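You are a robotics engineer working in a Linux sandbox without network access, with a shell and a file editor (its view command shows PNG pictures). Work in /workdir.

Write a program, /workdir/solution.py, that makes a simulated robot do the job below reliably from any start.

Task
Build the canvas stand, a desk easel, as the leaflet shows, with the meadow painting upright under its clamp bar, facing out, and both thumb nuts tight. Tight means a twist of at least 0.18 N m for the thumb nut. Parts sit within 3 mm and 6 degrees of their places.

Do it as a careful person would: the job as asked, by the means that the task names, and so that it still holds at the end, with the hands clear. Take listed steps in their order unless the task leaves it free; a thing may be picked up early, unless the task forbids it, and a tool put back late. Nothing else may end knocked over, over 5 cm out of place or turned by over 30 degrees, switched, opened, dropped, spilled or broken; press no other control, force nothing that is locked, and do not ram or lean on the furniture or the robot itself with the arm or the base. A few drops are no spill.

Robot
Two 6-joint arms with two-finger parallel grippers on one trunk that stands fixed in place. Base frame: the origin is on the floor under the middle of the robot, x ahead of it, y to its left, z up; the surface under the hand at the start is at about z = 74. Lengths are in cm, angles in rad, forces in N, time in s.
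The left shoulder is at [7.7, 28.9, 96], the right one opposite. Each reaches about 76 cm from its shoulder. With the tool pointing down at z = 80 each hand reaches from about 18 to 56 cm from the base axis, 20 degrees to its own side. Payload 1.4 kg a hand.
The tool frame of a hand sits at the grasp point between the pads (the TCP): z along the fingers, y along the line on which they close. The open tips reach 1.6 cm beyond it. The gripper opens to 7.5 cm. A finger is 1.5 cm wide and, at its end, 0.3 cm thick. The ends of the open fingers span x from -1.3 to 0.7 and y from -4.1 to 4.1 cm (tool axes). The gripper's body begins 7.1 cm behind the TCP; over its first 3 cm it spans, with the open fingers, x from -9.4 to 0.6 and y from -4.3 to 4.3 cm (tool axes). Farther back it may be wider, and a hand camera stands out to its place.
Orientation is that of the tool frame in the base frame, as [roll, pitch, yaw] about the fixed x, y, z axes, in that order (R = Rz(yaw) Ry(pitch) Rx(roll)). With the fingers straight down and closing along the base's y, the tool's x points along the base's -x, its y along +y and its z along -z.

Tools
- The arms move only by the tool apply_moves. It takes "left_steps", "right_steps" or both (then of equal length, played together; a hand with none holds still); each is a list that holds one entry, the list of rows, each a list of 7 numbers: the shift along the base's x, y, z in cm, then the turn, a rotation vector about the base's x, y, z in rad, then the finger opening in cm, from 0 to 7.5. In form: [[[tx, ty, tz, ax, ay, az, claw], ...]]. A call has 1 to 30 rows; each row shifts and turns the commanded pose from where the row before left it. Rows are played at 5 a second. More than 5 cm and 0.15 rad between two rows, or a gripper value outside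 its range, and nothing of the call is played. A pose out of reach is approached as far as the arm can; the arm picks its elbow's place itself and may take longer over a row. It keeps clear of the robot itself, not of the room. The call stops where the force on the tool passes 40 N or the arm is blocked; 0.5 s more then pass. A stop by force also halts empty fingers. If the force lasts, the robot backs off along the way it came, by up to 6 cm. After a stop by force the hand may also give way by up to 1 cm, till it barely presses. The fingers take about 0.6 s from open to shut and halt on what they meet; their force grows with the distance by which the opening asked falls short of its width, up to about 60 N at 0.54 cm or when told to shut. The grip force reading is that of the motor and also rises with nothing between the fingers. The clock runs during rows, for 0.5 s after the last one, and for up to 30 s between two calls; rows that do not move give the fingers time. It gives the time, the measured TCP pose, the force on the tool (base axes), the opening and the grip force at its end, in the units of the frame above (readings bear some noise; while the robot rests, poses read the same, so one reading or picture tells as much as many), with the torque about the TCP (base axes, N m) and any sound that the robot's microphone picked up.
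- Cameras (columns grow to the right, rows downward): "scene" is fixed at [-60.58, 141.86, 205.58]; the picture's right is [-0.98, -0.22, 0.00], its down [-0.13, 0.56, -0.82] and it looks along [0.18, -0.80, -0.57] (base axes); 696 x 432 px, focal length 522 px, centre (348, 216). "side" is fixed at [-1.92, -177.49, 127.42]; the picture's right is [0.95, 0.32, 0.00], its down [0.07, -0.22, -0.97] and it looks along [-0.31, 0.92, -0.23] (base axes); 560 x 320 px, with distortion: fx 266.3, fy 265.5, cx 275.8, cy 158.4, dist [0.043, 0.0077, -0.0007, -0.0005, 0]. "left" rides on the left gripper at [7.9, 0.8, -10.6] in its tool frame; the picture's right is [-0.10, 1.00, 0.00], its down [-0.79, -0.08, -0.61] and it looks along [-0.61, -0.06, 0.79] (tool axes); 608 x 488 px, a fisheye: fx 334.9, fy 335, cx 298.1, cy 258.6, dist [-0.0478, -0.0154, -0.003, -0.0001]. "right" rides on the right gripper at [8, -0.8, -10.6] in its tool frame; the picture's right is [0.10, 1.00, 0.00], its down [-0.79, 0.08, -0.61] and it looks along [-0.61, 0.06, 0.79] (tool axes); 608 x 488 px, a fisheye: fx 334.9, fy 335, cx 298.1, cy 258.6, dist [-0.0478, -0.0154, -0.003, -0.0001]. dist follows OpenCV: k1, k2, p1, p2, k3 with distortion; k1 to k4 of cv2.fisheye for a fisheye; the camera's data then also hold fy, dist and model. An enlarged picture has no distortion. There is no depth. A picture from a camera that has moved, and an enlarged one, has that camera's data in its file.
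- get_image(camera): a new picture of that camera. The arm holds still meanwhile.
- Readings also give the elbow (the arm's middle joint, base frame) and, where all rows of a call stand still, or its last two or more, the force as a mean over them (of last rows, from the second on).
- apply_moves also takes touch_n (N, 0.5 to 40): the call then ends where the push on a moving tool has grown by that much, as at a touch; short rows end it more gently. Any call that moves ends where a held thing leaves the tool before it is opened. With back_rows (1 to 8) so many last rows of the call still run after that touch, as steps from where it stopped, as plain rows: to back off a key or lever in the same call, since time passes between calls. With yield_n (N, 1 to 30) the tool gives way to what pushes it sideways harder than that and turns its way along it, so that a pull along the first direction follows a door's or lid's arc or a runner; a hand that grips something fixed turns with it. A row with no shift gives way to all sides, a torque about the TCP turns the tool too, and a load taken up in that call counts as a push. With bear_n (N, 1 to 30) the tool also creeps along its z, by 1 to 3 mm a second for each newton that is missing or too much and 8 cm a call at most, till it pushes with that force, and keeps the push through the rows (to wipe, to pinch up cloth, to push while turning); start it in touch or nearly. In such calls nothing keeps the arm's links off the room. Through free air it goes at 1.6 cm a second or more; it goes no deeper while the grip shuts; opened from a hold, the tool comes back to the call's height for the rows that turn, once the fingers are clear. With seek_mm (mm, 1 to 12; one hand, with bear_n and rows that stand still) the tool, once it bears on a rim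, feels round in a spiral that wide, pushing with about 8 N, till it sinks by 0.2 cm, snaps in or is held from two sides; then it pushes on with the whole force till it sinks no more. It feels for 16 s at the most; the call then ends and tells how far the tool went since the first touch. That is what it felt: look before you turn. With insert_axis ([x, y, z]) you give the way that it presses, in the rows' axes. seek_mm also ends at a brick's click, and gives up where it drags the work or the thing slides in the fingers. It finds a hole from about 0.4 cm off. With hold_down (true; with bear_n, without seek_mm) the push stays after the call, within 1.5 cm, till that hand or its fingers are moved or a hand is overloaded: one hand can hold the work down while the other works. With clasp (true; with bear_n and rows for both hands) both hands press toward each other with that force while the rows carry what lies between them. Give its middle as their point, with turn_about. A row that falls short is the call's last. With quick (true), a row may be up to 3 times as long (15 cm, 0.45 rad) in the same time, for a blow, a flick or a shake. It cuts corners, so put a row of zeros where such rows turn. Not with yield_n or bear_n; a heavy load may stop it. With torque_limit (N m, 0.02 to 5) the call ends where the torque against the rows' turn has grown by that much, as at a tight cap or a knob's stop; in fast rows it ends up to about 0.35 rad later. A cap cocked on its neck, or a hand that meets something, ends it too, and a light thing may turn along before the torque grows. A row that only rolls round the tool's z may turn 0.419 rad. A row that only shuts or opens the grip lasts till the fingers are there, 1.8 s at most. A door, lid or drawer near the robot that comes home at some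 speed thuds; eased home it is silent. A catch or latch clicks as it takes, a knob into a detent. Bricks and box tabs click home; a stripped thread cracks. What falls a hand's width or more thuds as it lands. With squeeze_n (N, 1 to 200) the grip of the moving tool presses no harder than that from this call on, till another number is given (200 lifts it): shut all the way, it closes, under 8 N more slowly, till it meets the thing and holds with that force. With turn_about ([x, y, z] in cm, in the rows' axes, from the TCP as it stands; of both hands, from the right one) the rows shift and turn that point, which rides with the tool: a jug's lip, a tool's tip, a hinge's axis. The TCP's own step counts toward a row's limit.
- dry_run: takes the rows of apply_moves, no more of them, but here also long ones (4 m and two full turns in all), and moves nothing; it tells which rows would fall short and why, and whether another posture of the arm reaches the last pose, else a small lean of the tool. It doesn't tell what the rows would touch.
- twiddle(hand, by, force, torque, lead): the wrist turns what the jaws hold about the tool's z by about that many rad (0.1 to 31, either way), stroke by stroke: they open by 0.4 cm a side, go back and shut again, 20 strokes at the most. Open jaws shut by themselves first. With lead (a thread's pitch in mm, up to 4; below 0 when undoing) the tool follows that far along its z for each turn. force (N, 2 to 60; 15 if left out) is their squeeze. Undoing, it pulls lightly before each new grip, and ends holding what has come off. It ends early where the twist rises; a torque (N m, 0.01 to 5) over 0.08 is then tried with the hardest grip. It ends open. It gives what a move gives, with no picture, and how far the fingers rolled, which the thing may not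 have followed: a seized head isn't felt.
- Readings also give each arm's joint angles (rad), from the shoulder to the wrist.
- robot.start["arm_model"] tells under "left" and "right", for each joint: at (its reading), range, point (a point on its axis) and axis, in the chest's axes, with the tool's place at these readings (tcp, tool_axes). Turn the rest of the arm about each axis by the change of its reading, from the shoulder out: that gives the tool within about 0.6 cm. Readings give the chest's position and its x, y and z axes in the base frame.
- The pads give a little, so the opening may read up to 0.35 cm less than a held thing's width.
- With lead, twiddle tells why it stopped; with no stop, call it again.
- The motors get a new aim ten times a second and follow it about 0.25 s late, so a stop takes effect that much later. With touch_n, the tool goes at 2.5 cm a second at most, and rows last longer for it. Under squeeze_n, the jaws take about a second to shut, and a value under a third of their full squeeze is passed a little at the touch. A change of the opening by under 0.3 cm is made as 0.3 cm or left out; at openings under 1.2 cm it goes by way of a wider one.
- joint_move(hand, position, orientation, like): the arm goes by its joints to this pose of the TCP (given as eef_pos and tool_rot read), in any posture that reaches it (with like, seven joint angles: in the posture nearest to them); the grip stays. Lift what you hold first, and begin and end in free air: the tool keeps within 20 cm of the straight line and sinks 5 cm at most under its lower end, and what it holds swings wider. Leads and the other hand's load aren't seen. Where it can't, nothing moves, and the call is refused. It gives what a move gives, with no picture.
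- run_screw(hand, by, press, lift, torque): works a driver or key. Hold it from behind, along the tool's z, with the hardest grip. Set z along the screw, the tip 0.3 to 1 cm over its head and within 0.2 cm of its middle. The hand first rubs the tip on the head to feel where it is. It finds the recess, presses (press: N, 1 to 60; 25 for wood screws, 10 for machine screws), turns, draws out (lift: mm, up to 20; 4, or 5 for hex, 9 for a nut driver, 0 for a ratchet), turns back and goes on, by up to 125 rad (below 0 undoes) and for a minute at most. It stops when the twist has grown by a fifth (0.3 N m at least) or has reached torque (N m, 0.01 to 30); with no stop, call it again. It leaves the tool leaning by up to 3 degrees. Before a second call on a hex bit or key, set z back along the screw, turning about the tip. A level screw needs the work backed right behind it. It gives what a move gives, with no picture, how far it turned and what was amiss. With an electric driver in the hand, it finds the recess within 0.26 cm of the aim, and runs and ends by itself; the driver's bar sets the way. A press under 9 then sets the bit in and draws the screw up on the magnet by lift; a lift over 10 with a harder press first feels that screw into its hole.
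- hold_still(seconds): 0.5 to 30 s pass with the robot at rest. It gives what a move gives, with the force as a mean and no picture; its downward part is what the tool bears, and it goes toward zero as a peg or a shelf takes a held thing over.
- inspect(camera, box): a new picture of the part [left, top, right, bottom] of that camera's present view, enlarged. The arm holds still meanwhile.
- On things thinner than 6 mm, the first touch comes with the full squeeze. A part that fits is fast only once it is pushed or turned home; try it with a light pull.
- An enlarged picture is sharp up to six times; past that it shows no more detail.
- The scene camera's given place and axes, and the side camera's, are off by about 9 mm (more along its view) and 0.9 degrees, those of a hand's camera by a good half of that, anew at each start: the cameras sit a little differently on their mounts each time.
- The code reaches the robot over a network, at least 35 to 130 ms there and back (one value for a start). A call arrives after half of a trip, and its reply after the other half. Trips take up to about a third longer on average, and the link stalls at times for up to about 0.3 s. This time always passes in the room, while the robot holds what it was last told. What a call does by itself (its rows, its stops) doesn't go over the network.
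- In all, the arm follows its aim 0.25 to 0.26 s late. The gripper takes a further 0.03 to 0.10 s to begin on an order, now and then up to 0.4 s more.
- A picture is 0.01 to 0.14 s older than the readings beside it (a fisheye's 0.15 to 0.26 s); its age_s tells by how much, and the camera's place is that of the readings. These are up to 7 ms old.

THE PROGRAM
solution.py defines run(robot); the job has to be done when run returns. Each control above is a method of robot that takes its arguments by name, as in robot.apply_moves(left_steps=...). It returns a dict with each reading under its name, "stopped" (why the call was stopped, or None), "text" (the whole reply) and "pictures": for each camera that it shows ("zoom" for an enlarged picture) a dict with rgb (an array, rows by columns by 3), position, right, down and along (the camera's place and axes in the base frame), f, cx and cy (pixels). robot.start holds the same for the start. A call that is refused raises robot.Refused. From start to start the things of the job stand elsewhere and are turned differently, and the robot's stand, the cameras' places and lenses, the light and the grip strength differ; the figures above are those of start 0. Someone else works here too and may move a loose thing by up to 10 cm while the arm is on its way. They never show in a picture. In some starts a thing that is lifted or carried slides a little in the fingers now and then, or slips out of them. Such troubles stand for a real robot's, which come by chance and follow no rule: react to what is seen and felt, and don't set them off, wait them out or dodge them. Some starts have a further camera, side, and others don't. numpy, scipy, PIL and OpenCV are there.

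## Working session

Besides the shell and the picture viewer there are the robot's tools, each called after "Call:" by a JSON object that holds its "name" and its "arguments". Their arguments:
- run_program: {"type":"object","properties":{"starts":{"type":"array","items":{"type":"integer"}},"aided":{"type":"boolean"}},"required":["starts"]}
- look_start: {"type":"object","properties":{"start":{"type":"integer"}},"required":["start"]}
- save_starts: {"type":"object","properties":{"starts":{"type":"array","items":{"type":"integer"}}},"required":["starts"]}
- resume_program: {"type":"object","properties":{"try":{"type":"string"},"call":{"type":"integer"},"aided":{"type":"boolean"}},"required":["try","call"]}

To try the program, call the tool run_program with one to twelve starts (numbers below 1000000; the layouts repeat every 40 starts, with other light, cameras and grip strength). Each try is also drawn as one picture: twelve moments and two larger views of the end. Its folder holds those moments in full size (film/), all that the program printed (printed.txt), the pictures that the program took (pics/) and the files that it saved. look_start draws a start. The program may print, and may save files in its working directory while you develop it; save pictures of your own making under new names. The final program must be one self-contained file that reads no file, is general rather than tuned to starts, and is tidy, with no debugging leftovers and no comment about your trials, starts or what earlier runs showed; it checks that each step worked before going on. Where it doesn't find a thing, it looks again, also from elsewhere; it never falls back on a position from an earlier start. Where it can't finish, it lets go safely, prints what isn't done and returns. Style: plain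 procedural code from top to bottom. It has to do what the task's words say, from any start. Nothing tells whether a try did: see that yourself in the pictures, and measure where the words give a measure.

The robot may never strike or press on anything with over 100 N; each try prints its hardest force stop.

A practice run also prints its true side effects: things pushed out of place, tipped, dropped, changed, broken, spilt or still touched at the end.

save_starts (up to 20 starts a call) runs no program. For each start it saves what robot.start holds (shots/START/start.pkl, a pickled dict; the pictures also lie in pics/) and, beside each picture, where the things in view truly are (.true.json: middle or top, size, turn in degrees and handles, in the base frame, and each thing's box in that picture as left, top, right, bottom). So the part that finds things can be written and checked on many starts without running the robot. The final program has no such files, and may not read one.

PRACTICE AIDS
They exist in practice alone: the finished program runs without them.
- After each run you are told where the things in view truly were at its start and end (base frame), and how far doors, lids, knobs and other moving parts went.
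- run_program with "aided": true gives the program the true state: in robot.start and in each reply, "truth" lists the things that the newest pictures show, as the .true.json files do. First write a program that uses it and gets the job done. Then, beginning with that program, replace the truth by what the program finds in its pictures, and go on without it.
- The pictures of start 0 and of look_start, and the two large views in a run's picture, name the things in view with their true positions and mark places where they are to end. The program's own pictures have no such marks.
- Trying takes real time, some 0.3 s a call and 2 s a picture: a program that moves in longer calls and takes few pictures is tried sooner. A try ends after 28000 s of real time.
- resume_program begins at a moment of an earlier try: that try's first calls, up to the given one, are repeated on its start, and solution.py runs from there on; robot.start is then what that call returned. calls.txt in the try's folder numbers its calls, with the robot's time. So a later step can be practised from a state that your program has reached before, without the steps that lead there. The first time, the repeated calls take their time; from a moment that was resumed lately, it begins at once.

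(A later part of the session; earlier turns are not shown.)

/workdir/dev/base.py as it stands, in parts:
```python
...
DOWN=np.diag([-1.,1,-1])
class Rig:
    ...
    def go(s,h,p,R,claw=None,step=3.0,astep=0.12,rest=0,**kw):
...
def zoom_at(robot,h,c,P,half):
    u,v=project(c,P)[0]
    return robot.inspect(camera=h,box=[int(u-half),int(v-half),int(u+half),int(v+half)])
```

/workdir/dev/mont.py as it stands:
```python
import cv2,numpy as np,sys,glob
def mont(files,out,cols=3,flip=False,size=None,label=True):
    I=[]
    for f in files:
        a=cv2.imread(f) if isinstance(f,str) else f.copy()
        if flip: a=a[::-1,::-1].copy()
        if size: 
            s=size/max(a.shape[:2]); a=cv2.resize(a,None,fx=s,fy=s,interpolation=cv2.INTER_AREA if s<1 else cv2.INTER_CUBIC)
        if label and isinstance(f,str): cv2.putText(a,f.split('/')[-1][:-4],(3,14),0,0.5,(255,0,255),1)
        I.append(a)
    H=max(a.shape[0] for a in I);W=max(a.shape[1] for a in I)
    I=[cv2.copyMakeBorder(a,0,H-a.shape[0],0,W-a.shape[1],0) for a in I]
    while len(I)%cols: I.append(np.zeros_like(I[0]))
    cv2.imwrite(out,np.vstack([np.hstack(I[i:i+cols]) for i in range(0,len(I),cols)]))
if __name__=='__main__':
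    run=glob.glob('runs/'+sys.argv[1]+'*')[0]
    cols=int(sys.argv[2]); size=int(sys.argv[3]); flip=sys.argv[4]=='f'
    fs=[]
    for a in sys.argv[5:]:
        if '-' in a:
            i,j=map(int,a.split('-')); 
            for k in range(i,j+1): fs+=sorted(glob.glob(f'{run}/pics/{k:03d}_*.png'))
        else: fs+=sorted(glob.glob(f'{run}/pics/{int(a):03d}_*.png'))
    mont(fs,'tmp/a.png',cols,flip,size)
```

View /workdir/tmp/a.png

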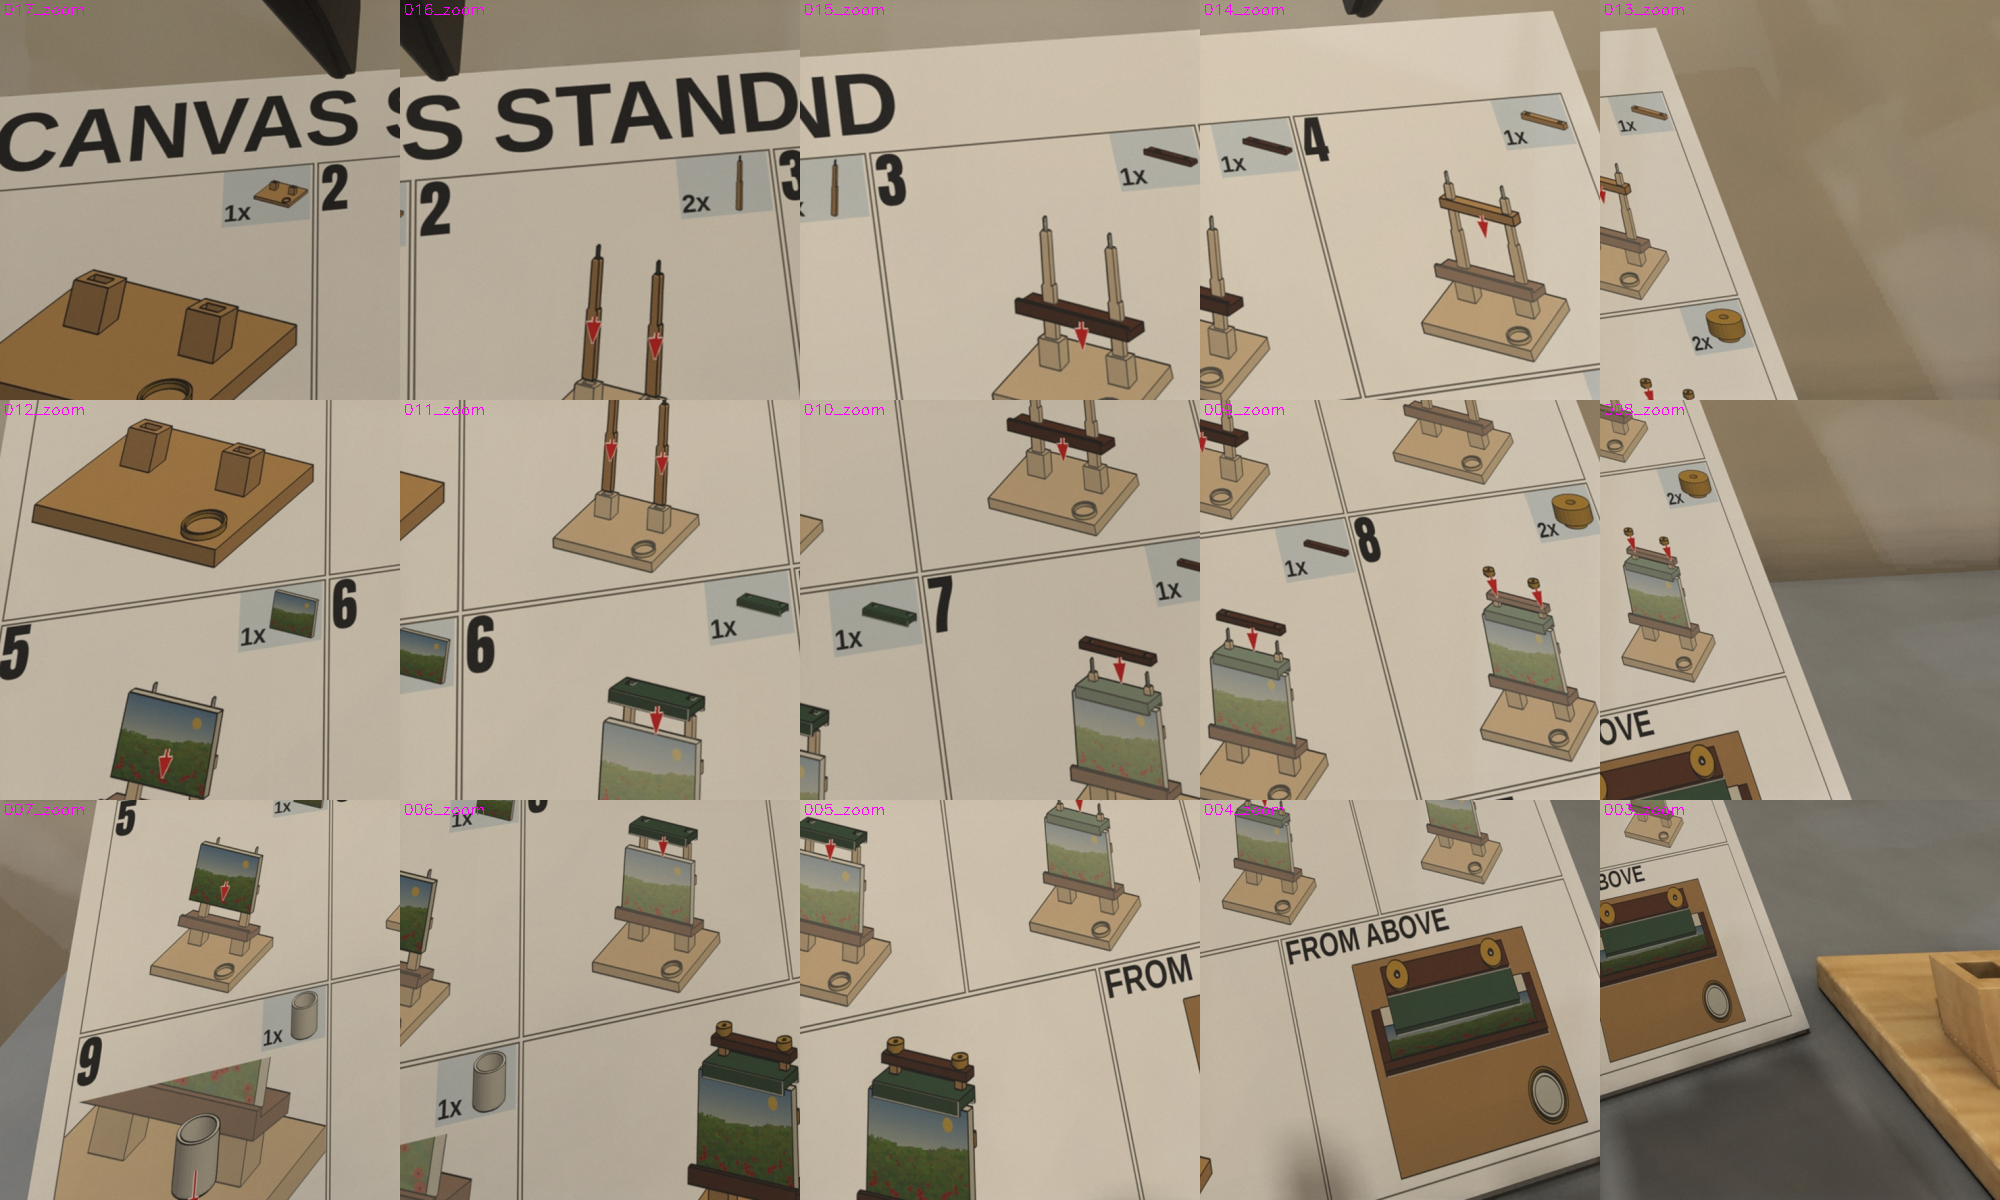

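```bash
cd /workdir; cat > dev/truth.py <<'EOF'
import json,glob,pickle
def things(s):
    th={}
    for f in sorted(glob.glob(f'/workdir/shots/{s}/pics/*.true.json')):
        for t in json.load(open(f))['things']:
            th[(t['name'],tuple(t['centre']))]=t
    return [th[k] for k in sorted(th)]
EOF
python3 -c "
import sys; sys.path.insert(0,'dev')
from truth import *
names=['easel base','easel upright','easel ledge','back rail','poppy meadow painting','clamp bar','head rail','thumb nut','small brush cup','leaflet']
print(names)
allsz=set()
for s in range(40):
    T=things(s); o=f'{s:2d} '
    for t in T: allsz.add((t['name'],tuple(t['size']),t['tilt'],tuple(t['foot_top_z'])))
    for n in names:
        for t in T:
            if t['name']==n: o+=f'{n.split()[-1][:2] if n!=\"head rail\" else \"hr\"}({t[\"centre\"][0]:.0f},{t[\"centre\"][1]:.0f}'+(f',{t[\"yaw\"]:.0f}' if n not in('thumb nut','small brush cup') else '')+') '
    print(o)
for a in sorted(allsz): print(a)
"
```

```text
['easel base', 'easel upright', 'easel ledge', 'back rail', 'poppy meadow painting', 'clamp bar', 'head rail', 'thumb nut', 'small brush cup', 'leaflet']
 0 ba(54,-8,-92) up(36,18,-86) up(38,9,-107) le(37,26,-5) ra(31,-22,-67) pa(57,-32,-100) ba(29,-45,-11) hr(42,-35,-15) nu(22,-23) nu(33,-1) cu(44,45) le(65,27,-79) 
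 1 ba(47,-7,-97) up(45,18,-82) up(49,10,-100) le(22,26,89) ra(26,-20,-22) pa(53,-33,-80) ba(32,-29,0) hr(32,-41,152) nu(29,24) nu(33,-2) cu(51,34) 
 2 ba(55,-8,-90) up(50,12,-89) up(52,7,-93) le(46,25,-153) ra(51,-55,165) pa(77,-26,-90) ba(56,-34,3) hr(50,-28,3) nu(42,-18) nu(66,-22) cu(40,37) 
 3 ba(46,-14,-89) up(37,8,-95) up(43,2,-89) le(32,29,92) ra(42,-30,-178) pa(63,-33,-121) ba(46,-39,-12) hr(37,-51,-36) nu(28,-24) nu(34,-7) cu(48,21) 
 4 ba(54,-8,84) up(39,18,-95) up(39,9,-97) le(42,26,5) ra(31,-48,-42) pa(56,-34,-64) ba(33,-26,-163) hr(34,-36,-3) nu(32,-17) nu(32,-8) cu(42,40) 
 5 ba(51,-4,97) up(46,12,-85) up(54,17,-90) le(43,36,91) ra(51,-20,-2) pa(73,-21,-119) ba(52,-31,179) hr(53,-50,-23) nu(35,23) nu(36,6) cu(56,22) 
 6 ba(54,4,-109) up(45,29,-94) up(50,22,-88) le(59,41,11) ra(37,-2,77) pa(58,-23,-80) ba(77,-14,81) hr(51,-30,-86) nu(41,-21) nu(42,35) cu(34,53) 
 7 ba(48,-0,-95) up(45,22,-82) up(50,16,-92) le(40,34,158) ra(50,-17,0) pa(59,-30,-53) ba(44,-26,4) hr(47,-43,0) nu(29,-17) nu(32,16) cu(58,35) 
 8 ba(52,4,-155) up(44,28,-89) up(48,21,-83) le(65,40,87) ra(38,-11,2) pa(58,-25,-100) ba(41,-20,4) hr(39,-32,41) nu(31,-3) nu(35,2) cu(57,42) 
 9 ba(55,-4,-179) up(51,16,-98) up(52,7,-89) le(47,25,171) ra(37,-30,-89) pa(72,-36,-99) ba(56,-40,-172) hr(53,-27,-129) nu(37,-10) nu(38,-3) cu(58,34) 
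10 ba(60,-5,-74) up(48,12,-91) up(54,17,-90) le(47,23,178) ra(47,-21,0) pa(71,-32,-92) ba(48,-27,-2) hr(54,-39,12) nu(36,3) nu(40,-10) cu(52,37) 
11 ba(45,1,-87) up(44,22,-90) up(44,18,-91) le(47,34,-53) ra(30,2,-91) pa(52,-26,-82) ba(38,-21,-4) hr(36,-34,-119) nu(28,19) nu(60,-1) cu(33,34) le(72,23,-89) 
12 ba(55,-8,-173) up(40,13,-90) up(41,17,-89) le(38,31,-90) ra(32,-10,-5) pa(54,-34,-72) ba(39,-28,-2) hr(35,-41,134) nu(28,5) nu(39,6) cu(47,28) 
13 ba(55,-7,171) up(46,8,-87) up(50,16,-88) le(44,23,175) ra(45,-21,0) pa(66,-32,-90) ba(45,-32,112) hr(46,-47,-174) nu(32,-7) nu(40,-7) cu(46,36) 
14 ba(51,-4,-90) up(41,19,-82) up(44,12,-94) le(47,44,151) ra(36,-16,-98) pa(70,-23,-88) ba(51,-27,180) hr(46,-46,-158) nu(31,5) nu(70,-1) cu(38,32) 
15 ba(69,1,-178) up(56,15,-103) up(59,22,-88) le(56,42,132) ra(51,-14,16) pa(67,-20,-77) ba(52,-24,5) hr(52,-41,112) nu(47,-7) nu(47,-2) cu(49,27) 
16 ba(52,2,87) up(49,23,-89) up(55,17,-94) le(43,39,89) ra(50,-22,-94) pa(58,-27,-77) ba(44,-36,0) hr(74,-35,79) nu(38,5) nu(65,2) cu(58,32) 
17 ba(62,-8,-97) up(57,8,-92) up(58,12,-90) le(55,21,22) ra(50,-26,21) pa(74,-34,-113) ba(47,-36,0) hr(52,-48,125) nu(42,1) nu(43,-13) cu(52,34) 
18 ba(57,-10,-172) up(37,16,-100) up(42,7,-77) le(41,24,2) ra(35,-18,-172) pa(60,-33,-63) ba(40,-28,177) hr(40,-47,146) nu(28,-26) nu(30,-7) cu(30,31) 
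19 ba(55,-0,172) up(37,14,-96) up(41,22,-80) le(40,32,-168) ra(32,-11,-5) pa(58,-23,-64) ba(37,-24,-5) hr(34,-40,68) nu(25,-26) nu(33,4) cu(40,42) 
20 ba(60,-2,-176) up(43,22,-89) up(44,17,-88) le(49,28,-3) ra(36,-7,166) pa(61,-30,-64) ba(40,-23,-7) hr(44,-32,12) nu(43,2) nu(57,11) cu(37,38) 
21 ba(50,14,86) up(44,34,-89) up(47,28,-90) le(51,52,68) ra(68,7,49) pa(58,-13,-97) ba(42,-14,-5) hr(35,-29,119) nu(37,10) nu(38,-6) cu(36,42) 
22 ba(53,7,-86) up(51,27,-90) up(54,22,-94) le(41,40,-62) ra(45,-9,0) pa(65,-18,-52) ba(42,-20,-5) hr(51,-35,59) nu(38,6) nu(68,32) cu(55,43) 
23 ba(51,-3,-100) up(41,17,-87) up(44,22,-87) le(35,35,48) ra(48,-41,17) pa(67,-21,-92) ba(36,-21,5) hr(38,-30,-12) nu(27,4) nu(34,11) cu(53,30) 
24 ba(45,-8,-99) up(44,17,-91) up(45,7,-87) le(35,30,130) ra(27,-15,61) pa(54,-35,-88) ba(39,-40,-51) hr(65,-25,-59) nu(29,-3) nu(67,-8) cu(50,30) le(72,18,-81) 
25 ba(47,-3,-91) up(44,19,-85) up(48,14,-91) le(42,32,27) ra(32,-37,-153) pa(61,-24,-93) ba(42,-22,10) hr(27,-17,84) nu(33,10) nu(69,-1) cu(36,44) 
26 ba(55,6,176) up(46,28,-88) up(55,20,-102) le(46,41,175) ra(56,-33,-179) pa(68,-17,-73) ba(53,-12,-26) hr(47,-26,4) nu(37,9) nu(38,-7) cu(39,20) 
27 ba(56,12,-90) up(56,32,-87) up(56,28,-90) le(59,45,56) ra(46,-4,-4) pa(64,-13,-66) ba(48,-12,-4) hr(47,-33,-49) nu(40,46) nu(44,12) cu(35,22) 
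28 ba(50,-6,-75) up(42,20,-92) up(50,12,-95) le(39,32,-175) ra(57,-49,139) pa(69,-20,-103) ba(46,-27,-168) hr(38,-39,-143) nu(32,14) nu(66,-2) cu(55,37) 
29 ba(56,0,-94) up(50,23,-91) up(54,18,-87) le(50,32,161) ra(43,-18,-15) pa(74,-13,-114) ba(58,-31,109) hr(46,-31,-69) nu(39,13) nu(40,-9) cu(63,43) 
30 ba(47,-6,-88) up(43,11,-80) up(48,17,-87) le(45,25,-9) ra(42,-21,0) pa(61,-34,-97) ba(45,-28,8) hr(43,-39,-141) nu(30,-16) nu(33,-1) cu(43,38) 
31 ba(54,6,-74) up(40,27,-87) up(50,22,-92) le(45,48,-178) ra(37,-12,177) pa(60,-21,-95) ba(38,-19,1) hr(40,-31,159) nu(32,20) nu(37,33) cu(54,36) 
32 ba(51,-7,-159) up(41,10,-103) up(42,16,-90) le(50,36,80) ra(28,-22,-88) pa(62,-33,-95) ba(44,-47,2) hr(49,-33,33) nu(35,22) nu(37,-27) cu(28,25) 
33 ba(50,-15,84) up(42,1,-96) up(44,7,-89) le(45,14,-8) ra(30,-17,-93) pa(56,-41,-114) ba(33,-41,-11) hr(48,-60,-47) nu(26,6) nu(36,-5) cu(41,30) 
34 ba(53,3,173) up(53,15,-90) up(54,22,-90) le(52,29,-10) ra(46,-16,8) pa(62,-18,-102) ba(40,-29,-96) hr(63,-41,114) nu(34,-27) nu(37,-7) cu(60,44) 
35 ba(50,5,-93) up(46,26,-92) up(48,22,-90) le(41,39,27) ra(32,8,108) pa(55,-21,-106) ba(48,-42,-67) hr(39,-12,-13) nu(32,-4) nu(72,-6) cu(38,53) le(75,26,-98) 
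36 ba(64,-14,-89) up(45,5,-95) up(50,11,-93) le(46,21,9) ra(45,-12,-17) pa(59,-39,-87) ba(42,-30,-20) hr(40,-49,-80) nu(32,16) nu(50,-19) cu(57,36) 
37 ba(58,-8,-4) up(52,13,-85) up(54,8,-87) le(59,27,-1) ra(39,-8,-89) pa(70,-37,-74) ba(49,-53,21) hr(48,-39,42) nu(36,18) nu(51,-27) cu(58,39) 
38 ba(42,-12,172) up(36,12,-92) up(43,6,-94) le(41,19,-9) ra(38,-26,-3) pa(58,-38,-54) ba(39,-33,-1) hr(37,-52,8) nu(25,-11) nu(27,1) cu(45,28) le(67,12,-91) 
39 ba(64,3,-88) up(47,30,-104) up(50,23,-88) le(49,49,-79) ra(43,6,170) pa(61,-24,-107) ba(44,-14,-23) hr(45,-30,-158) nu(32,-6) nu(35,-23) cu(48,16) 
('back rail', (15.6, 2.7, 1.8), 0, (74.0, 75.8))
('canvas rest', (12.0, 6.0, 2.8), 0, (74.0, 76.8))
('clamp bar', (15.6, 5.1, 2.0), 0, (74.0, 76.0))
('easel base', (22.0, 17.0, 6.5), 0, (74.0, 80.5))
('easel ledge', (20.0, 5.2, 2.1), 0, (74.0, 76.1))
('easel upright', (2.0, 1.2, 23.1), 90, (74.0, 75.2))
('head rail', (15.6, 2.4, 1.2), 0, (74.0, 75.2))
('leaflet', (42.0, 19.3, 26.5), 0, (74.0, 100.5))
('poppy meadow painting', (18.0, 1.6, 13.0), 0, (74.8, 87.8))
('small brush cup', (3.7, 3.7, 4.2), 0, (74.0, 78.2))
('thumb nut', (2.6, 2.6, 1.4), 0, (74.0, 75.4))
```

```bash
cd /workdir; python3 -c "
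import pickle, numpy as np, cv2
I=[]
for s in range(6,40):
    st=pickle.load(open(f'shots/{s}/start.pkl','rb'))
    P=st['pictures']
    a=cv2.resize(P['right' if s%3 else 'left']['rgb'][:400],None,fx=0.5,fy=0.5,interpolation=cv2.INTER_AREA)[:,:,::-1].copy()
    cv2.putText(a,str(s),(3,14),0,0.5,(255,0,255),2)
    I.append(a)
I+=[I[0]*0]*2
cv2.imwrite('tmp/a.png',np.vstack([np.hstack(I[i:i+6]) for i in range(0,36,6)]))
for s in range(0,40,5):
    st=pickle.load(open(f'shots/{s}/start.pkl','rb'))
    for h in ('left','right'):
        c=st['pictures'][h]
        from scipy.spatial.transform import Rotation as Ro
        R=Ro.from_euler('xyz',st[h+'_tool_rot']).as_matrix()
        print(s,h,c['f'],c['fy'],c['cx'],c['cy'],c['dist'],c['rgb'].shape,np.round(R.T@(c['position']-st[h+'_eef_pos']),2),np.round(R.T@c['along'],3),np.round(R.T@c['right'],3))
"
```

```text
0 left 334.9 335.0 298.1 258.6 [-0.0478 -0.0154 -0.003  -0.0001] (488, 608, 3) [  7.88   0.63 -10.66] [-0.609 -0.061  0.791] [-0.098  0.995  0.002]
0 right 334.9 335.0 298.1 258.6 [-0.0478 -0.0154 -0.003  -0.0001] (488, 608, 3) [  7.92  -0.85 -10.62] [-0.61   0.058  0.79 ] [0.096 0.995 0.002]
5 left 334.9 335.0 298.1 258.6 [-0.0478 -0.0154 -0.003  -0.0001] (488, 608, 3) [  8.09   0.73 -10.66] [-0.609 -0.059  0.791] [-0.097  0.995 -0.001]
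5 right 334.9 335.0 298.1 258.6 [-0.0478 -0.0154 -0.003  -0.0001] (488, 608, 3) [  8.09  -0.78 -10.61] [-0.611  0.059  0.789] [0.097 0.995 0.001]
10 left 334.9 335.0 298.1 258.6 [-0.0478 -0.0154 -0.003  -0.0001] (488, 608, 3) [  7.97   0.6  -10.65] [-0.61  -0.059  0.791] [-0.096  0.995 -0.   ]
10 right 334.9 335.0 298.1 258.6 [-0.0478 -0.0154 -0.003  -0.0001] (488, 608, 3) [  7.98  -0.93 -10.62] [-0.609  0.06   0.79 ] [0.099 0.995 0.   ]
15 left 334.9 335.0 298.1 258.6 [-0.0478 -0.0154 -0.003  -0.0001] (488, 608, 3) [  7.89   0.86 -10.66] [-0.609 -0.059  0.791] [-0.097  0.995 -0.   ]
15 right 334.9 335.0 298.1 258.6 [-0.0478 -0.0154 -0.003  -0.0001] (488, 608, 3) [  7.92  -0.72 -10.62] [-0.609  0.06   0.791] [0.099 0.995 0.   ]
20 left 334.9 335.0 298.1 258.6 [-0.0478 -0.0154 -0.003  -0.0001] (488, 608, 3) [  7.87   0.95 -10.69] [-0.609 -0.061  0.791] [-0.099  0.995 -0.   ]
20 right 334.9 335.0 298.1 258.6 [-0.0478 -0.0154 -0.003  -0.0001] (488, 608, 3) [  7.89  -0.67 -10.6 ] [-0.61   0.058  0.791] [0.095 0.995 0.   ]
25 left 334.9 335.0 298.1 258.6 [-0.0478 -0.0154 -0.003  -0.0001] (488, 608, 3) [  7.99   0.65 -10.65] [-0.608 -0.059  0.792] [-0.096  0.995 -0.   ]
25 right 334.9 335.0 298.1 258.6 [-0.0478 -0.0154 -0.003  -0.0001] (488, 608, 3) [  7.96  -0.87 -10.63] [-0.609  0.061  0.791] [ 0.098  0.995 -0.001]
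30 left 334.9 335.0 298.1 258.6 [-0.0478 -0.0154 -0.003  -0.0001] (488, 608, 3) [  8.09   0.78 -10.67] [-0.609 -0.058  0.791] [-0.097  0.995 -0.001]
30 right 334.9 335.0 298.1 258.6 [-0.0478 -0.0154 -0.003  -0.0001] (488, 608, 3) [  8.02  -0.8  -10.62] [-0.608  0.061  0.792] [ 0.098  0.995 -0.001]
35 left 334.9 335.0 298.1 258.6 [-0.0478 -0.0154 -0.003  -0.0001] (488, 608, 3) [  7.91   0.61 -10.65] [-0.61 -0.06  0.79] [-0.098  0.995  0.   ]
35 right 334.9 335.0 298.1 258.6 [-0.0478 -0.0154 -0.003  -0.0001] (488, 608, 3) [  7.89  -0.9  -10.62] [-0.609  0.059  0.791] [0.099 0.995 0.002]
```

View /workdir/tmp/a.png

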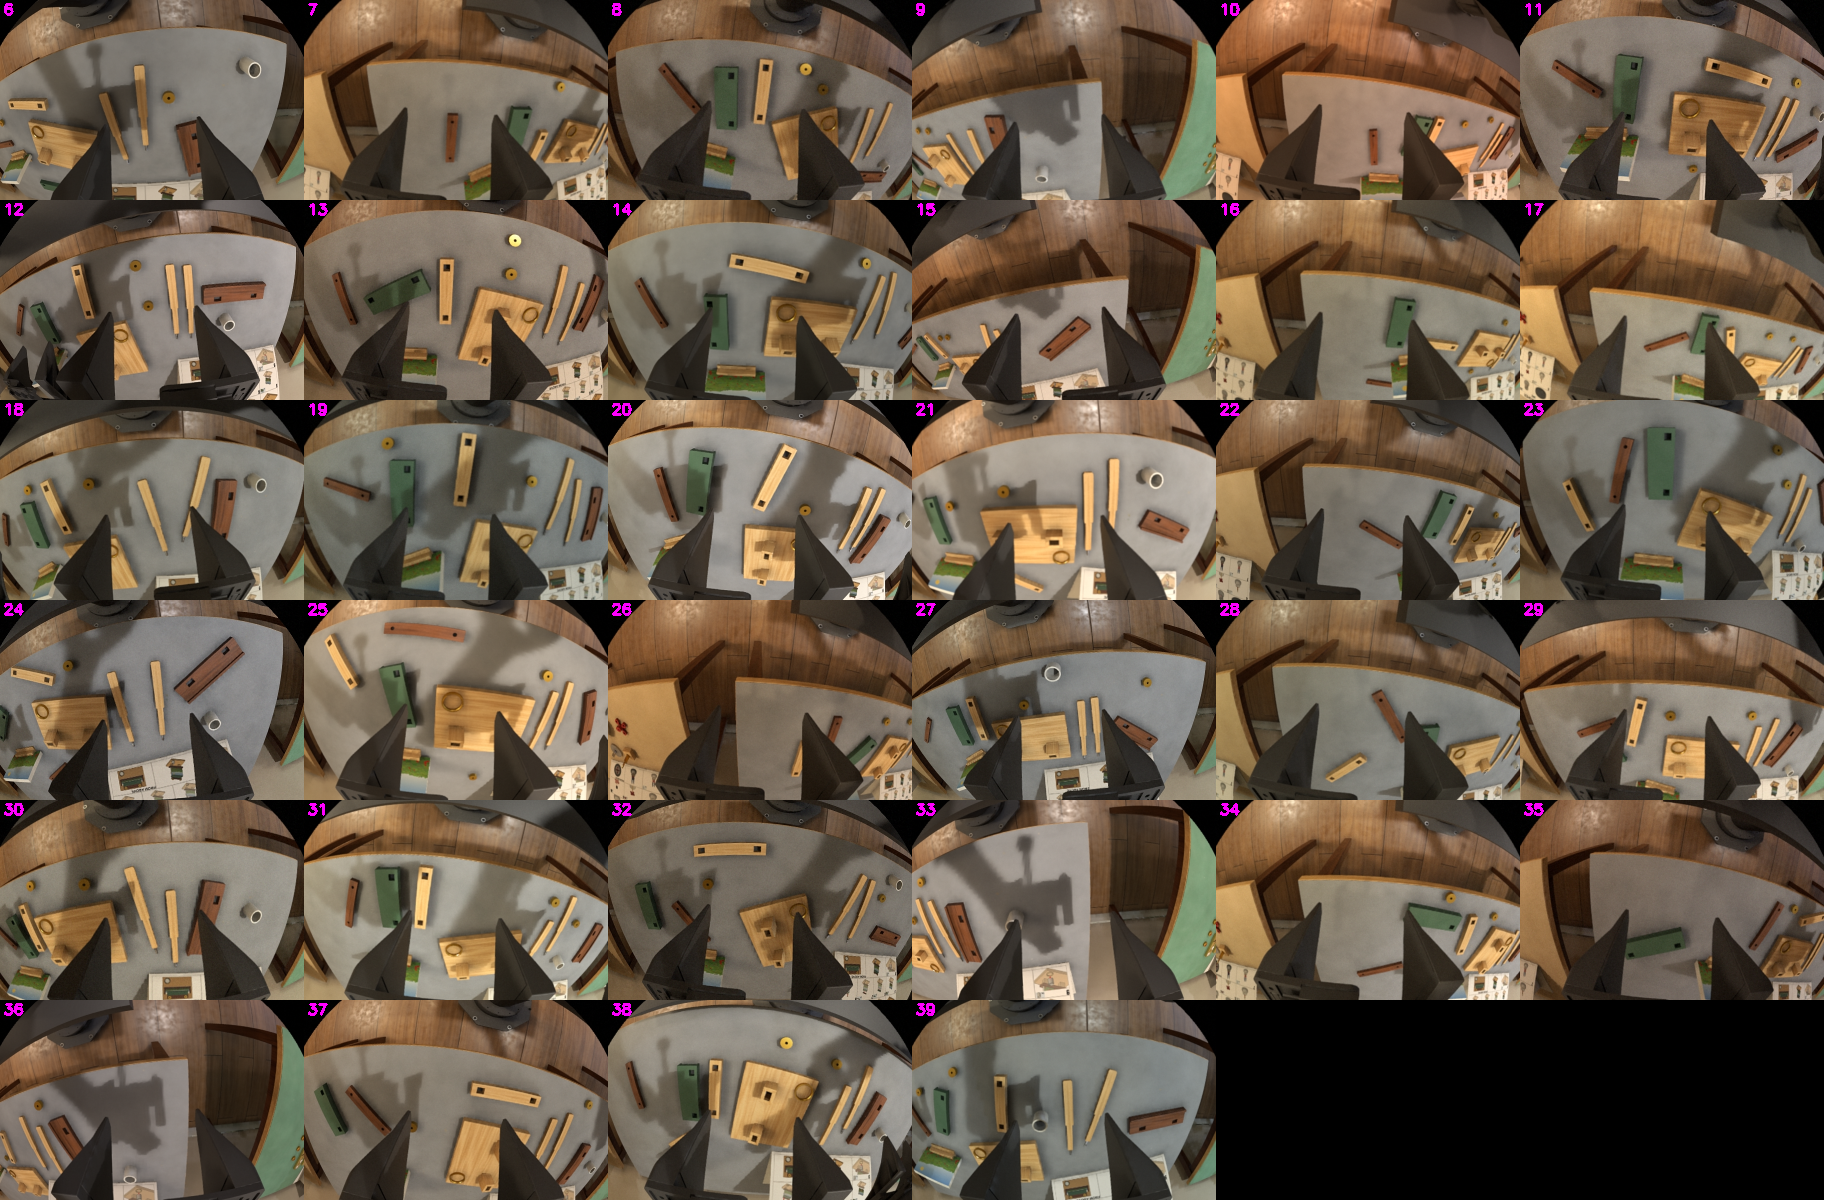

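```bash
cd /workdir; cat > dev/kin.py <<'EOF'
import numpy as np, pickle
from scipy.spatial.transform import Rotation as Ro
def rot(v): return Ro.from_rotvec(np.asarray(v,float)).as_matrix()
def fk(m,q,chest=np.array([0,0,96.])):
    R=np.eye(3); t=np.zeros(3)
    for i in range(7):
        a=np.array(m['axis'][i]); 
        if not a.any(): continue
        a=a/np.linalg.norm(a); p=np.array(m['point'][i])
        Ri=rot(a*(q[i]-m['at'][i]))
        t=t+R@(p-Ri@p); R=R@Ri
    return R@np.array(m['tcp'])+t+chest, R@np.array(m['tool_axes']).T
def zero_model(m,q0):
    R=np.eye(3); t=np.zeros(3); out=[]
    for i in range(7):
        a=np.array(m['axis'][i]); 
        if not a.any(): continue
        a=a/np.linalg.norm(a); p=np.array(m['point'][i])
        out.append((R@p+t,R@a))
        Ri=rot(a*(q0[i]-m['at'][i]))
        t=t+R@(p-Ri@p); R=R@Ri
    return out,R@np.array(m['tcp'])+t, R@np.array(m['tool_axes']).T
if __name__=='__main__':
    np.set_printoptions(precision=3,suppress=True)
    for s in (0,5,10):
        st=pickle.load(open(f'/workdir/shots/{s}/start.pkl','rb'))
        for h in ('left','right'):
            m=st['arm_model'][h]
            o,p,R=zero_model(m,[0,0,0,np.pi/2,0,np.pi/2,0])
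            print(s,h,[ (np.round(a,2).tolist(),np.round(b,2).tolist()) for a,b in o],p,R.round(3).tolist())
EOF
python3 dev/kin.py
```

```text
0 left [([6.0, 30.0, -4.09], [0.0, 0.0, -1.0]), ([8.0, 29.99, -0.0], [0.0, 1.0, 0.0]), ([8.0, 30.0, 26.4], [0.0, 1.0, -0.0]), ([32.5, 30.0, 32.41], [0.0, 1.0, -0.0]), ([39.9, 30.0, 36.36], [-0.0, 0.0, 1.0]), ([43.43, 30.0, 32.41], [-1.0, -0.0, -0.0])] [56.525 29.999 28.005] [[0.0, 0.0, 1.0], [0.0, 1.0, 0.0], [-1.0, 0.0, 0.0]]
0 right [([6.0, -30.0, -4.09], [0.0, 0.0, 1.0]), ([8.0, -29.99, 0.0], [-0.0, 1.0, 0.0]), ([8.0, -30.0, 26.4], [-0.0, 1.0, -0.0]), ([32.5, -30.0, 32.4], [-0.0, 1.0, -0.0]), ([39.91, -30.0, 36.35], [-0.0, -0.0, -1.0]), ([43.43, -30.0, 32.41], [1.0, -0.0, -0.0])] [ 56.528 -29.998  27.999] [[-0.0, 0.0, 1.0], [0.0, 1.0, -0.0], [-1.0, 0.0, -0.0]]
5 left [([6.0, 30.0, -4.09], [0.0, 0.0, -1.0]), ([8.0, 29.99, 0.0], [0.0, 1.0, 0.0]), ([8.0, 29.99, 26.4], [0.0, 1.0, 0.0]), ([32.5, 29.99, 32.4], [0.0, 1.0, 0.0]), ([39.89, 30.0, 36.36], [0.0, -0.0, 1.0]), ([43.43, 30.0, 32.41], [-1.0, 0.0, -0.0])] [56.53  29.995 28.001] [[-0.0, 0.0, 1.0], [-0.0, 1.0, -0.0], [-1.0, -0.0, 0.0]]
5 right [([6.0, -30.0, -4.09], [0.0, 0.0, 1.0]), ([8.0, -30.0, 0.0], [-0.0, 1.0, 0.0]), ([8.0, -30.0, 26.4], [-0.0, 1.0, -0.0]), ([32.5, -30.0, 32.39], [-0.0, 1.0, -0.0]), ([39.9, -30.0, 36.35], [-0.0, -0.0, -1.0]), ([43.43, -30.0, 32.39], [1.0, 0.0, -0.0])] [ 56.525 -29.994  27.993] [[-0.0, -0.0, 1.0], [0.0, 1.0, 0.0], [-1.0, 0.0, -0.0]]
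10 left [([6.0, 30.0, -4.09], [0.0, 0.0, -1.0]), ([8.0, 29.99, 0.0], [0.0, 1.0, 0.0]), ([8.0, 29.99, 26.4], [0.0, 1.0, 0.0]), ([32.5, 30.0, 32.4], [0.0, 1.0, 0.0]), ([39.9, 30.0, 36.35], [0.0, -0.0, 1.0]), ([43.43, 30.01, 32.4], [-1.0, 0.0, 0.0])] [56.536 29.998 27.997] [[-0.0, 0.0, 1.0], [-0.0, 1.0, -0.0], [-1.0, -0.0, -0.0]]
10 right [([6.0, -30.0, -4.09], [0.0, 0.0, 1.0]), ([8.0, -29.99, 0.0], [-0.0, 1.0, 0.0]), ([8.0, -29.99, 26.4], [-0.0, 1.0, -0.0]), ([32.51, -30.0, 32.4], [-0.0, 1.0, -0.0]), ([39.9, -30.0, 36.35], [-0.0, -0.0, -1.0]), ([43.44, -30.0, 32.4], [1.0, -0.0, -0.0])] [ 56.53  -30.     27.998] [[-0.0, 0.0, 1.0], [-0.0, 1.0, -0.0], [-1.0, -0.0, -0.0]]
```

```bash
cd /workdir; cat dev/base.py > solution.py; cat >> solution.py <<'EOF'
def run(robot):
    g=Rig(robot)
    T={}
    for t in robot.start['truth']: T.setdefault(t['name'],[]).append(t)
    log=[]
    def view(h,target,yaw,tilt,dist,zooms,off=0.25):
        R=rot([0,0,yaw])@rot([0,-tilt,0])@DOWN
        d=R@np.array([-np.sin(off),0,np.cos(off)])
        cam=np.array(target,float)-dist*d
        p=cam-R@np.array([7.9,0,-10.6])
        r=g.go(h,p,R,rest=2)
        r=robot.get_image(camera=h); c=r['pictures'][h]
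        print(h,target,np.round(p,1),g.last[h+'_eef_pos'],g.last[h+'_joint angles'])
        for P,half in zooms:
            try: zoom_at(robot,h,c,P,half)
            except robot.Refused as e: print(e)
    view('left',[38,12,74.6],0,0.0,24,[([48,6,74.6],50),([41,8,74.6],50),([28,12,74.6],50)])
    view('left',[37,25,75],0,0.0,22,[([31,25,75],60),([43,24,75],60)])
    view('left',[46,24,75],0,0.5,22,[([46,24,75],60),([47,19,75],50)])
    view('left',[44.5,45.2,76],0.3,0.5,22,[([44.5,45.2,76],50)])
    view('left',[32.8,-1.1,74.7],-0.7,0.6,22,[([32.8,-1.1,74.7],40)],off=0.45)
    view('left',[56,-4,78],-0.9,0.6,24,[([57,-2.5,79],60),([57,-14.5,79],60)],off=0.3)
    g.go('left',[30,30,100],DOWN)
    view('right',[31,-22,75],0.4,0.1,24,[([34,-28,75],50),([29,-16,75],50)])
    view('right',[29,-45,75],-0.4,0.3,23,[([23,-44,75],60),([35,-46,75],60)])
    view('right',[42,-35,75],0,0.2,23,[([37,-33,75],50),([48,-36,75],50)])
    view('right',[56,-31,80],0,0.5,30,[([56,-31,80],110),([56,-26,76],50)])
    view('right',[54,-8,76],0.4,0.2,30,[([57,-2.5,80],50),([57,-14.5,80],50),([49,-15,76],50)])
EOF
```

```text
(no output)
```

Call:
{"name": "run_program", "arguments": {"starts": [0], "aided": true}}

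```text
start 0: the program ran to its end; ended at 30 s after 45 calls; force stops 0; side effects: none; picture: runs/005_start0/film.png
truly, at the start (base frame, cm): easel base middle [54.0, -8.5, 77.2], turned -92.0 degrees; easel upright middle [38.0, 9.1, 74.6], turned -107.0 degrees; easel upright middle [36.2, 18.5, 74.6], turned -86.0 degrees; easel ledge middle [37.1, 25.5, 75.0], turned -5.0 degrees; back rail middle [31.3, -21.7, 74.9], turned -67.0 degrees; clamp bar middle [28.9, -45.2, 75.0], turned -11.0 degrees; head rail middle [42.2, -34.9, 74.6], turned -15.0 degrees; poppy meadow painting middle [56.7, -31.8, 81.3], turned -100.0 degrees; small brush cup middle [44.5, 45.2, 76.1], turned 178.0 degrees; thumb nut middle [32.8, -1.1, 74.7], turned -120.0 degrees; thumb nut middle [21.7, -22.9, 74.7], turned -69.0 degrees; canvas rest middle [56.7, -31.8, 75.4], turned -100.0 degrees; leaflet middle [65.3, 27.4, 87.3], turned -79.0 degrees
truly, at the end (base frame, cm): easel base middle [54.0, -8.5, 77.2], turned -92.0 degrees; easel upright middle [38.0, 9.1, 74.6], turned -107.0 degrees; easel upright middle [36.2, 18.5, 74.6], turned -86.0 degrees; easel ledge middle [37.1, 25.5, 75.0], turned -5.0 degrees; back rail middle [31.3, -21.7, 74.9], turned -67.0 degrees; clamp bar middle [28.9, -45.2, 75.0], turned -11.0 degrees; head rail middle [42.2, -34.9, 74.6], turned -15.0 degrees; poppy meadow painting middle [56.7, -31.8, 81.3], turned -100.0 degrees; small brush cup middle [44.5, 45.2, 76.1], turned 178.0 degrees; thumb nut middle [32.8, -1.1, 74.7], turned -120.0 degrees; canvas rest middle [56.7, -31.8, 75.4], turned -100.0 degrees; leaflet middle [65.3, 27.4, 87.3], turned -79.0 degrees
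left [38, 12, 74.6] [40.  12.  87.3] [40.11, 12.23, 87.17] [0.433, 0.648, 0.0, 1.398, 1.098, 1.571, 0.436]
-58 is not a number from 0 to 488
left [37, 25, 75] [39.5 25.  85.7] [39.26, 25.16, 85.29] [0.129, 0.51, 0.0, 1.698, 0.941, 1.574, 0.134]
-20 is not a number from 0 to 488
left [46, 24, 75] [43.  24.  85.6] [42.91, 23.9, 85.46] [0.182, 0.243, 0.0, 2.107, 0.307, 1.655, 0.157]
left [44.5, 45.2, 76] [41.7 44.3 86.6] [41.47, 44.43, 86.45] [-0.393, 0.246, 0.0, 2.059, 0.337, 1.532, -0.08]
left [32.8, -1.1, 74.7] [27.8  3.1 81.4] [28.29, 5.42, 81.5] [0.871, 0.157, 0.0, 2.454, -0.047, 1.693, 0.183]
left [56, -4, 78] [52.1  0.9 88.6] [53.08, 3.17, 88.79] [0.482, 0.744, 0.0, 1.236, 0.59, 1.375, -0.293]
right [31, -22, 75] [ 31.6 -21.7  87.8] [31.41, -21.72, 87.76] [0.323, 0.138, 0.0, 2.082, 0.824, 1.566, -0.068]
right [29, -45, 75] [ 27.8 -44.5  86.8] [27.29, -44.36, 87.08] [-0.597, -0.068, 0.0, 2.33, 0.586, 1.517, -0.182]
-11 is not a number from 0 to 488
right [42, -35, 75] [ 41.8 -35.   86.9] [42.01, -34.66, 87.08] [-0.126, 0.393, 0.0, 1.778, 0.766, 1.545, -0.119]
right [56, -31, 80] [ 47.6 -31.   96.4] [47.73, -30.8, 96.37] [-0.021, 0.269, 0.0, 1.616, 0.761, 1.56, -0.023]
right [54, -8, 76] [51.1 -9.2 94.2] [53.01, -9.59, 94.76] [0.412, 1.068, 0.0, 0.325, 1.442, 1.583, 0.024]
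-47 is not a number from 0 to 488
```

```bash
cd /workdir; ls runs/005_start0/pics/*zoom.png | wc -l; python3 -c "
import sys,glob; sys.path.insert(0,'dev')
from mont import mont
mont(sorted(glob.glob('runs/005_start0/pics/*zoom.png')),'tmp/a.png',5,400,) if 0 else mont(sorted(glob.glob('runs/005_start0/pics/*zoom.png')),'tmp/a.png',cols=5,size=400)
"
```

```text
18
```

View /workdir/tmp/a.png

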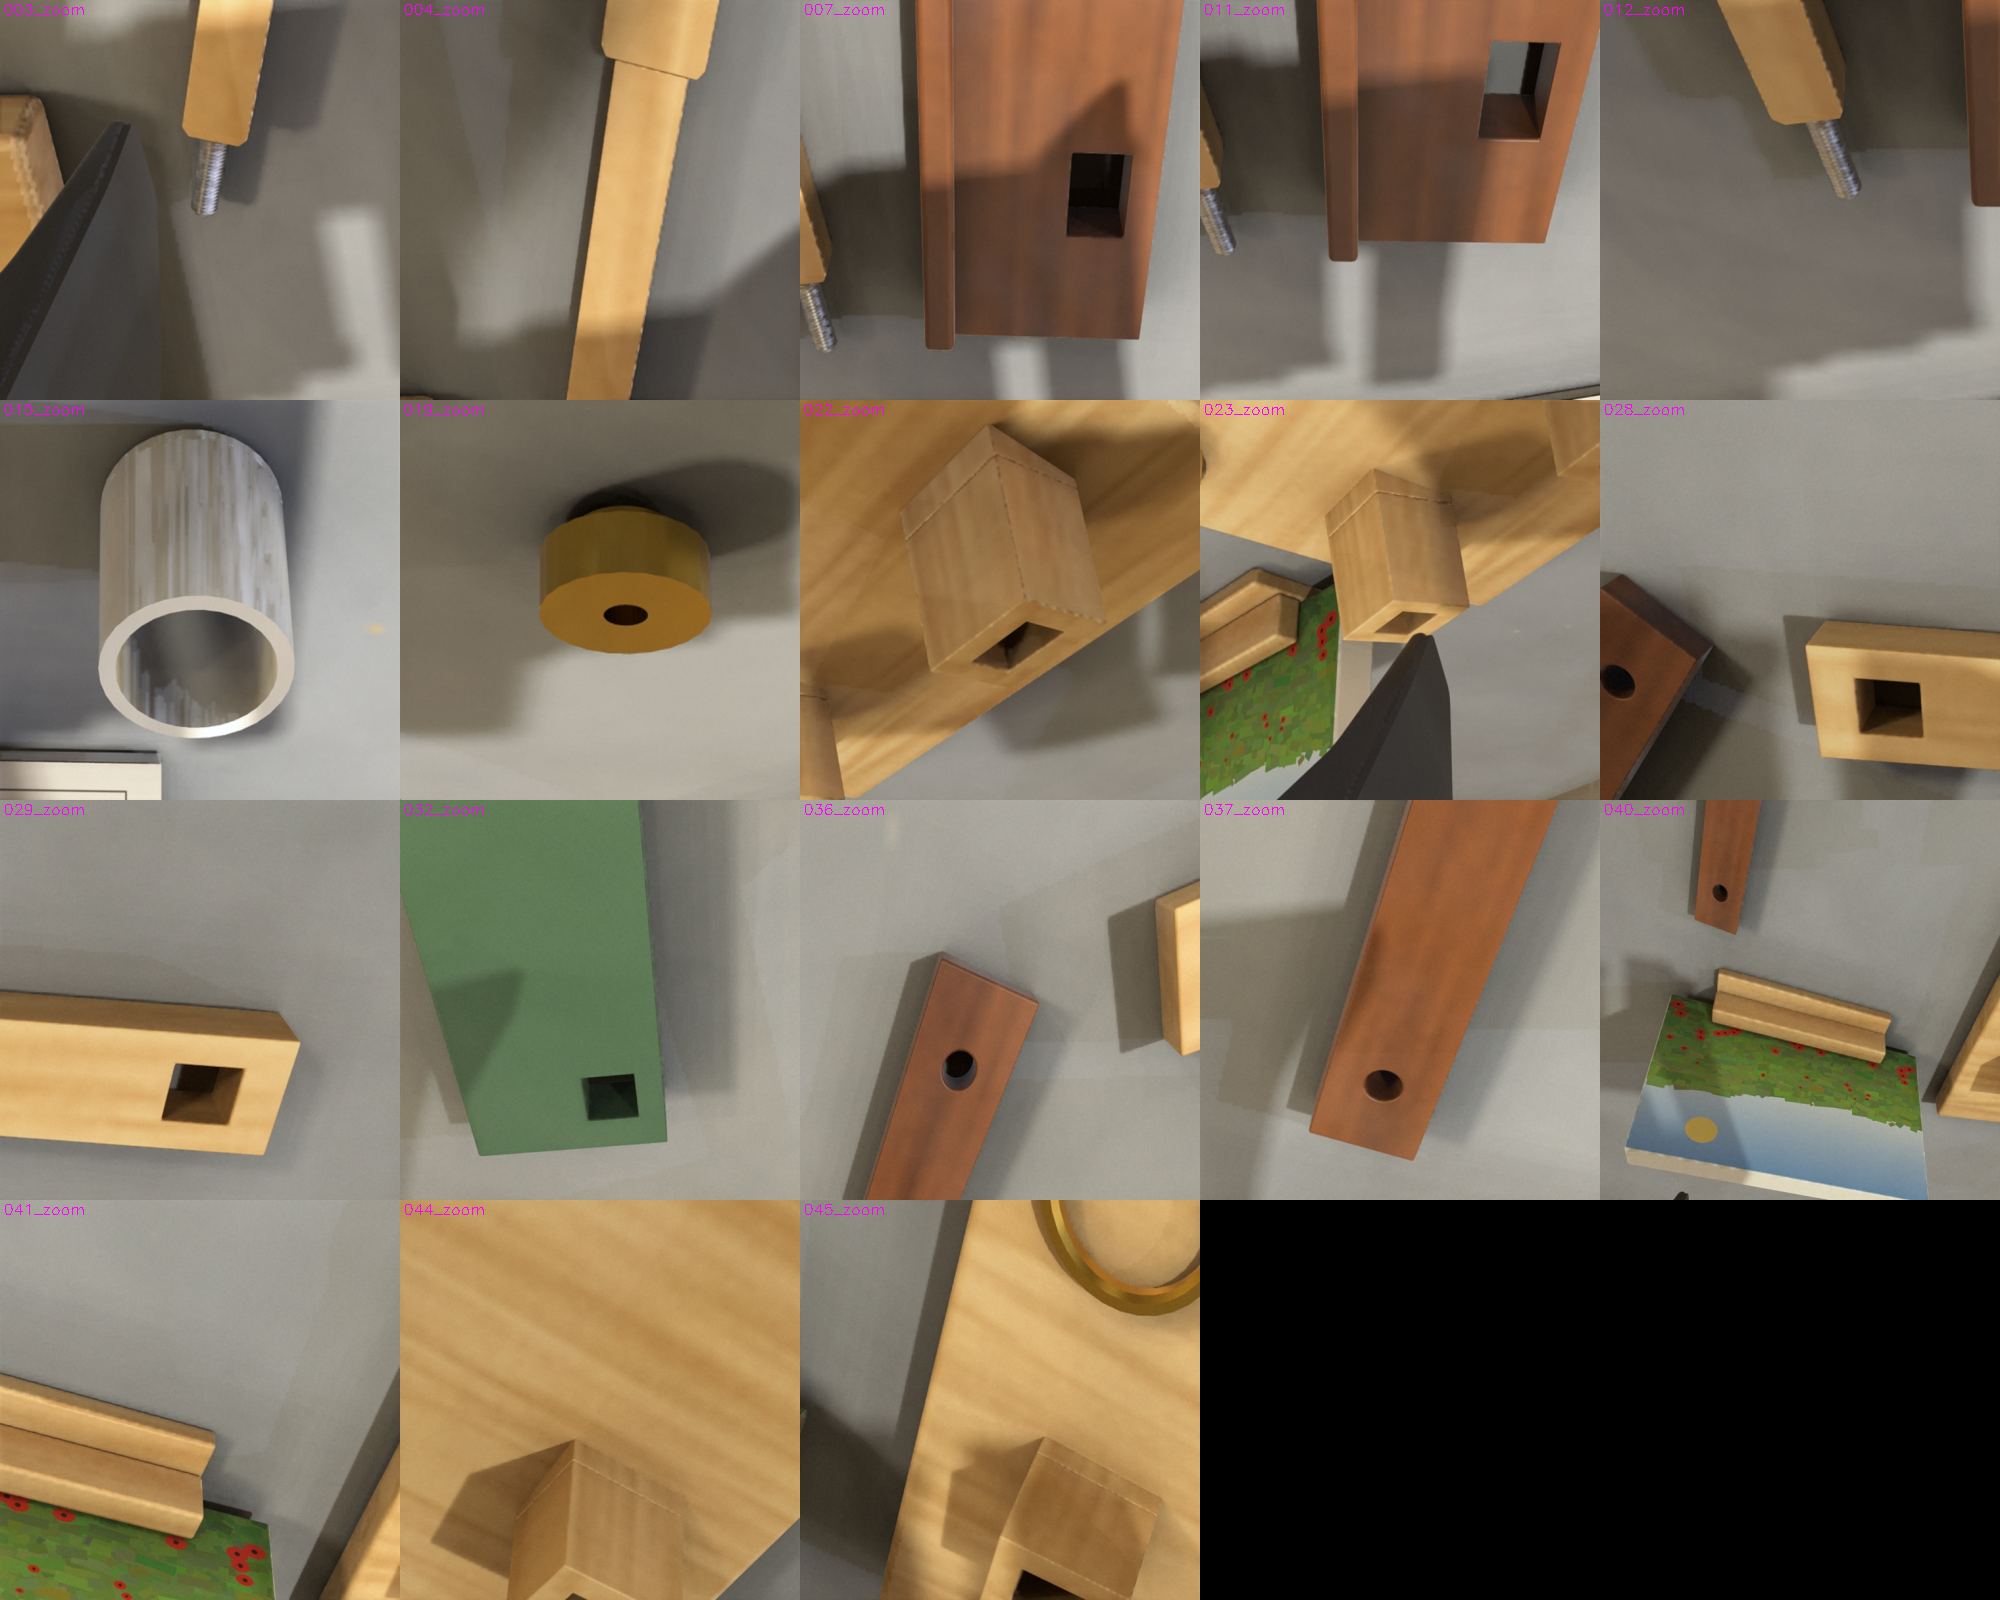

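```bash
cd /workdir; python3 dev/mont.py 005 3 608 n 2 6 21 27 39 43
```

```text
(no output)
```

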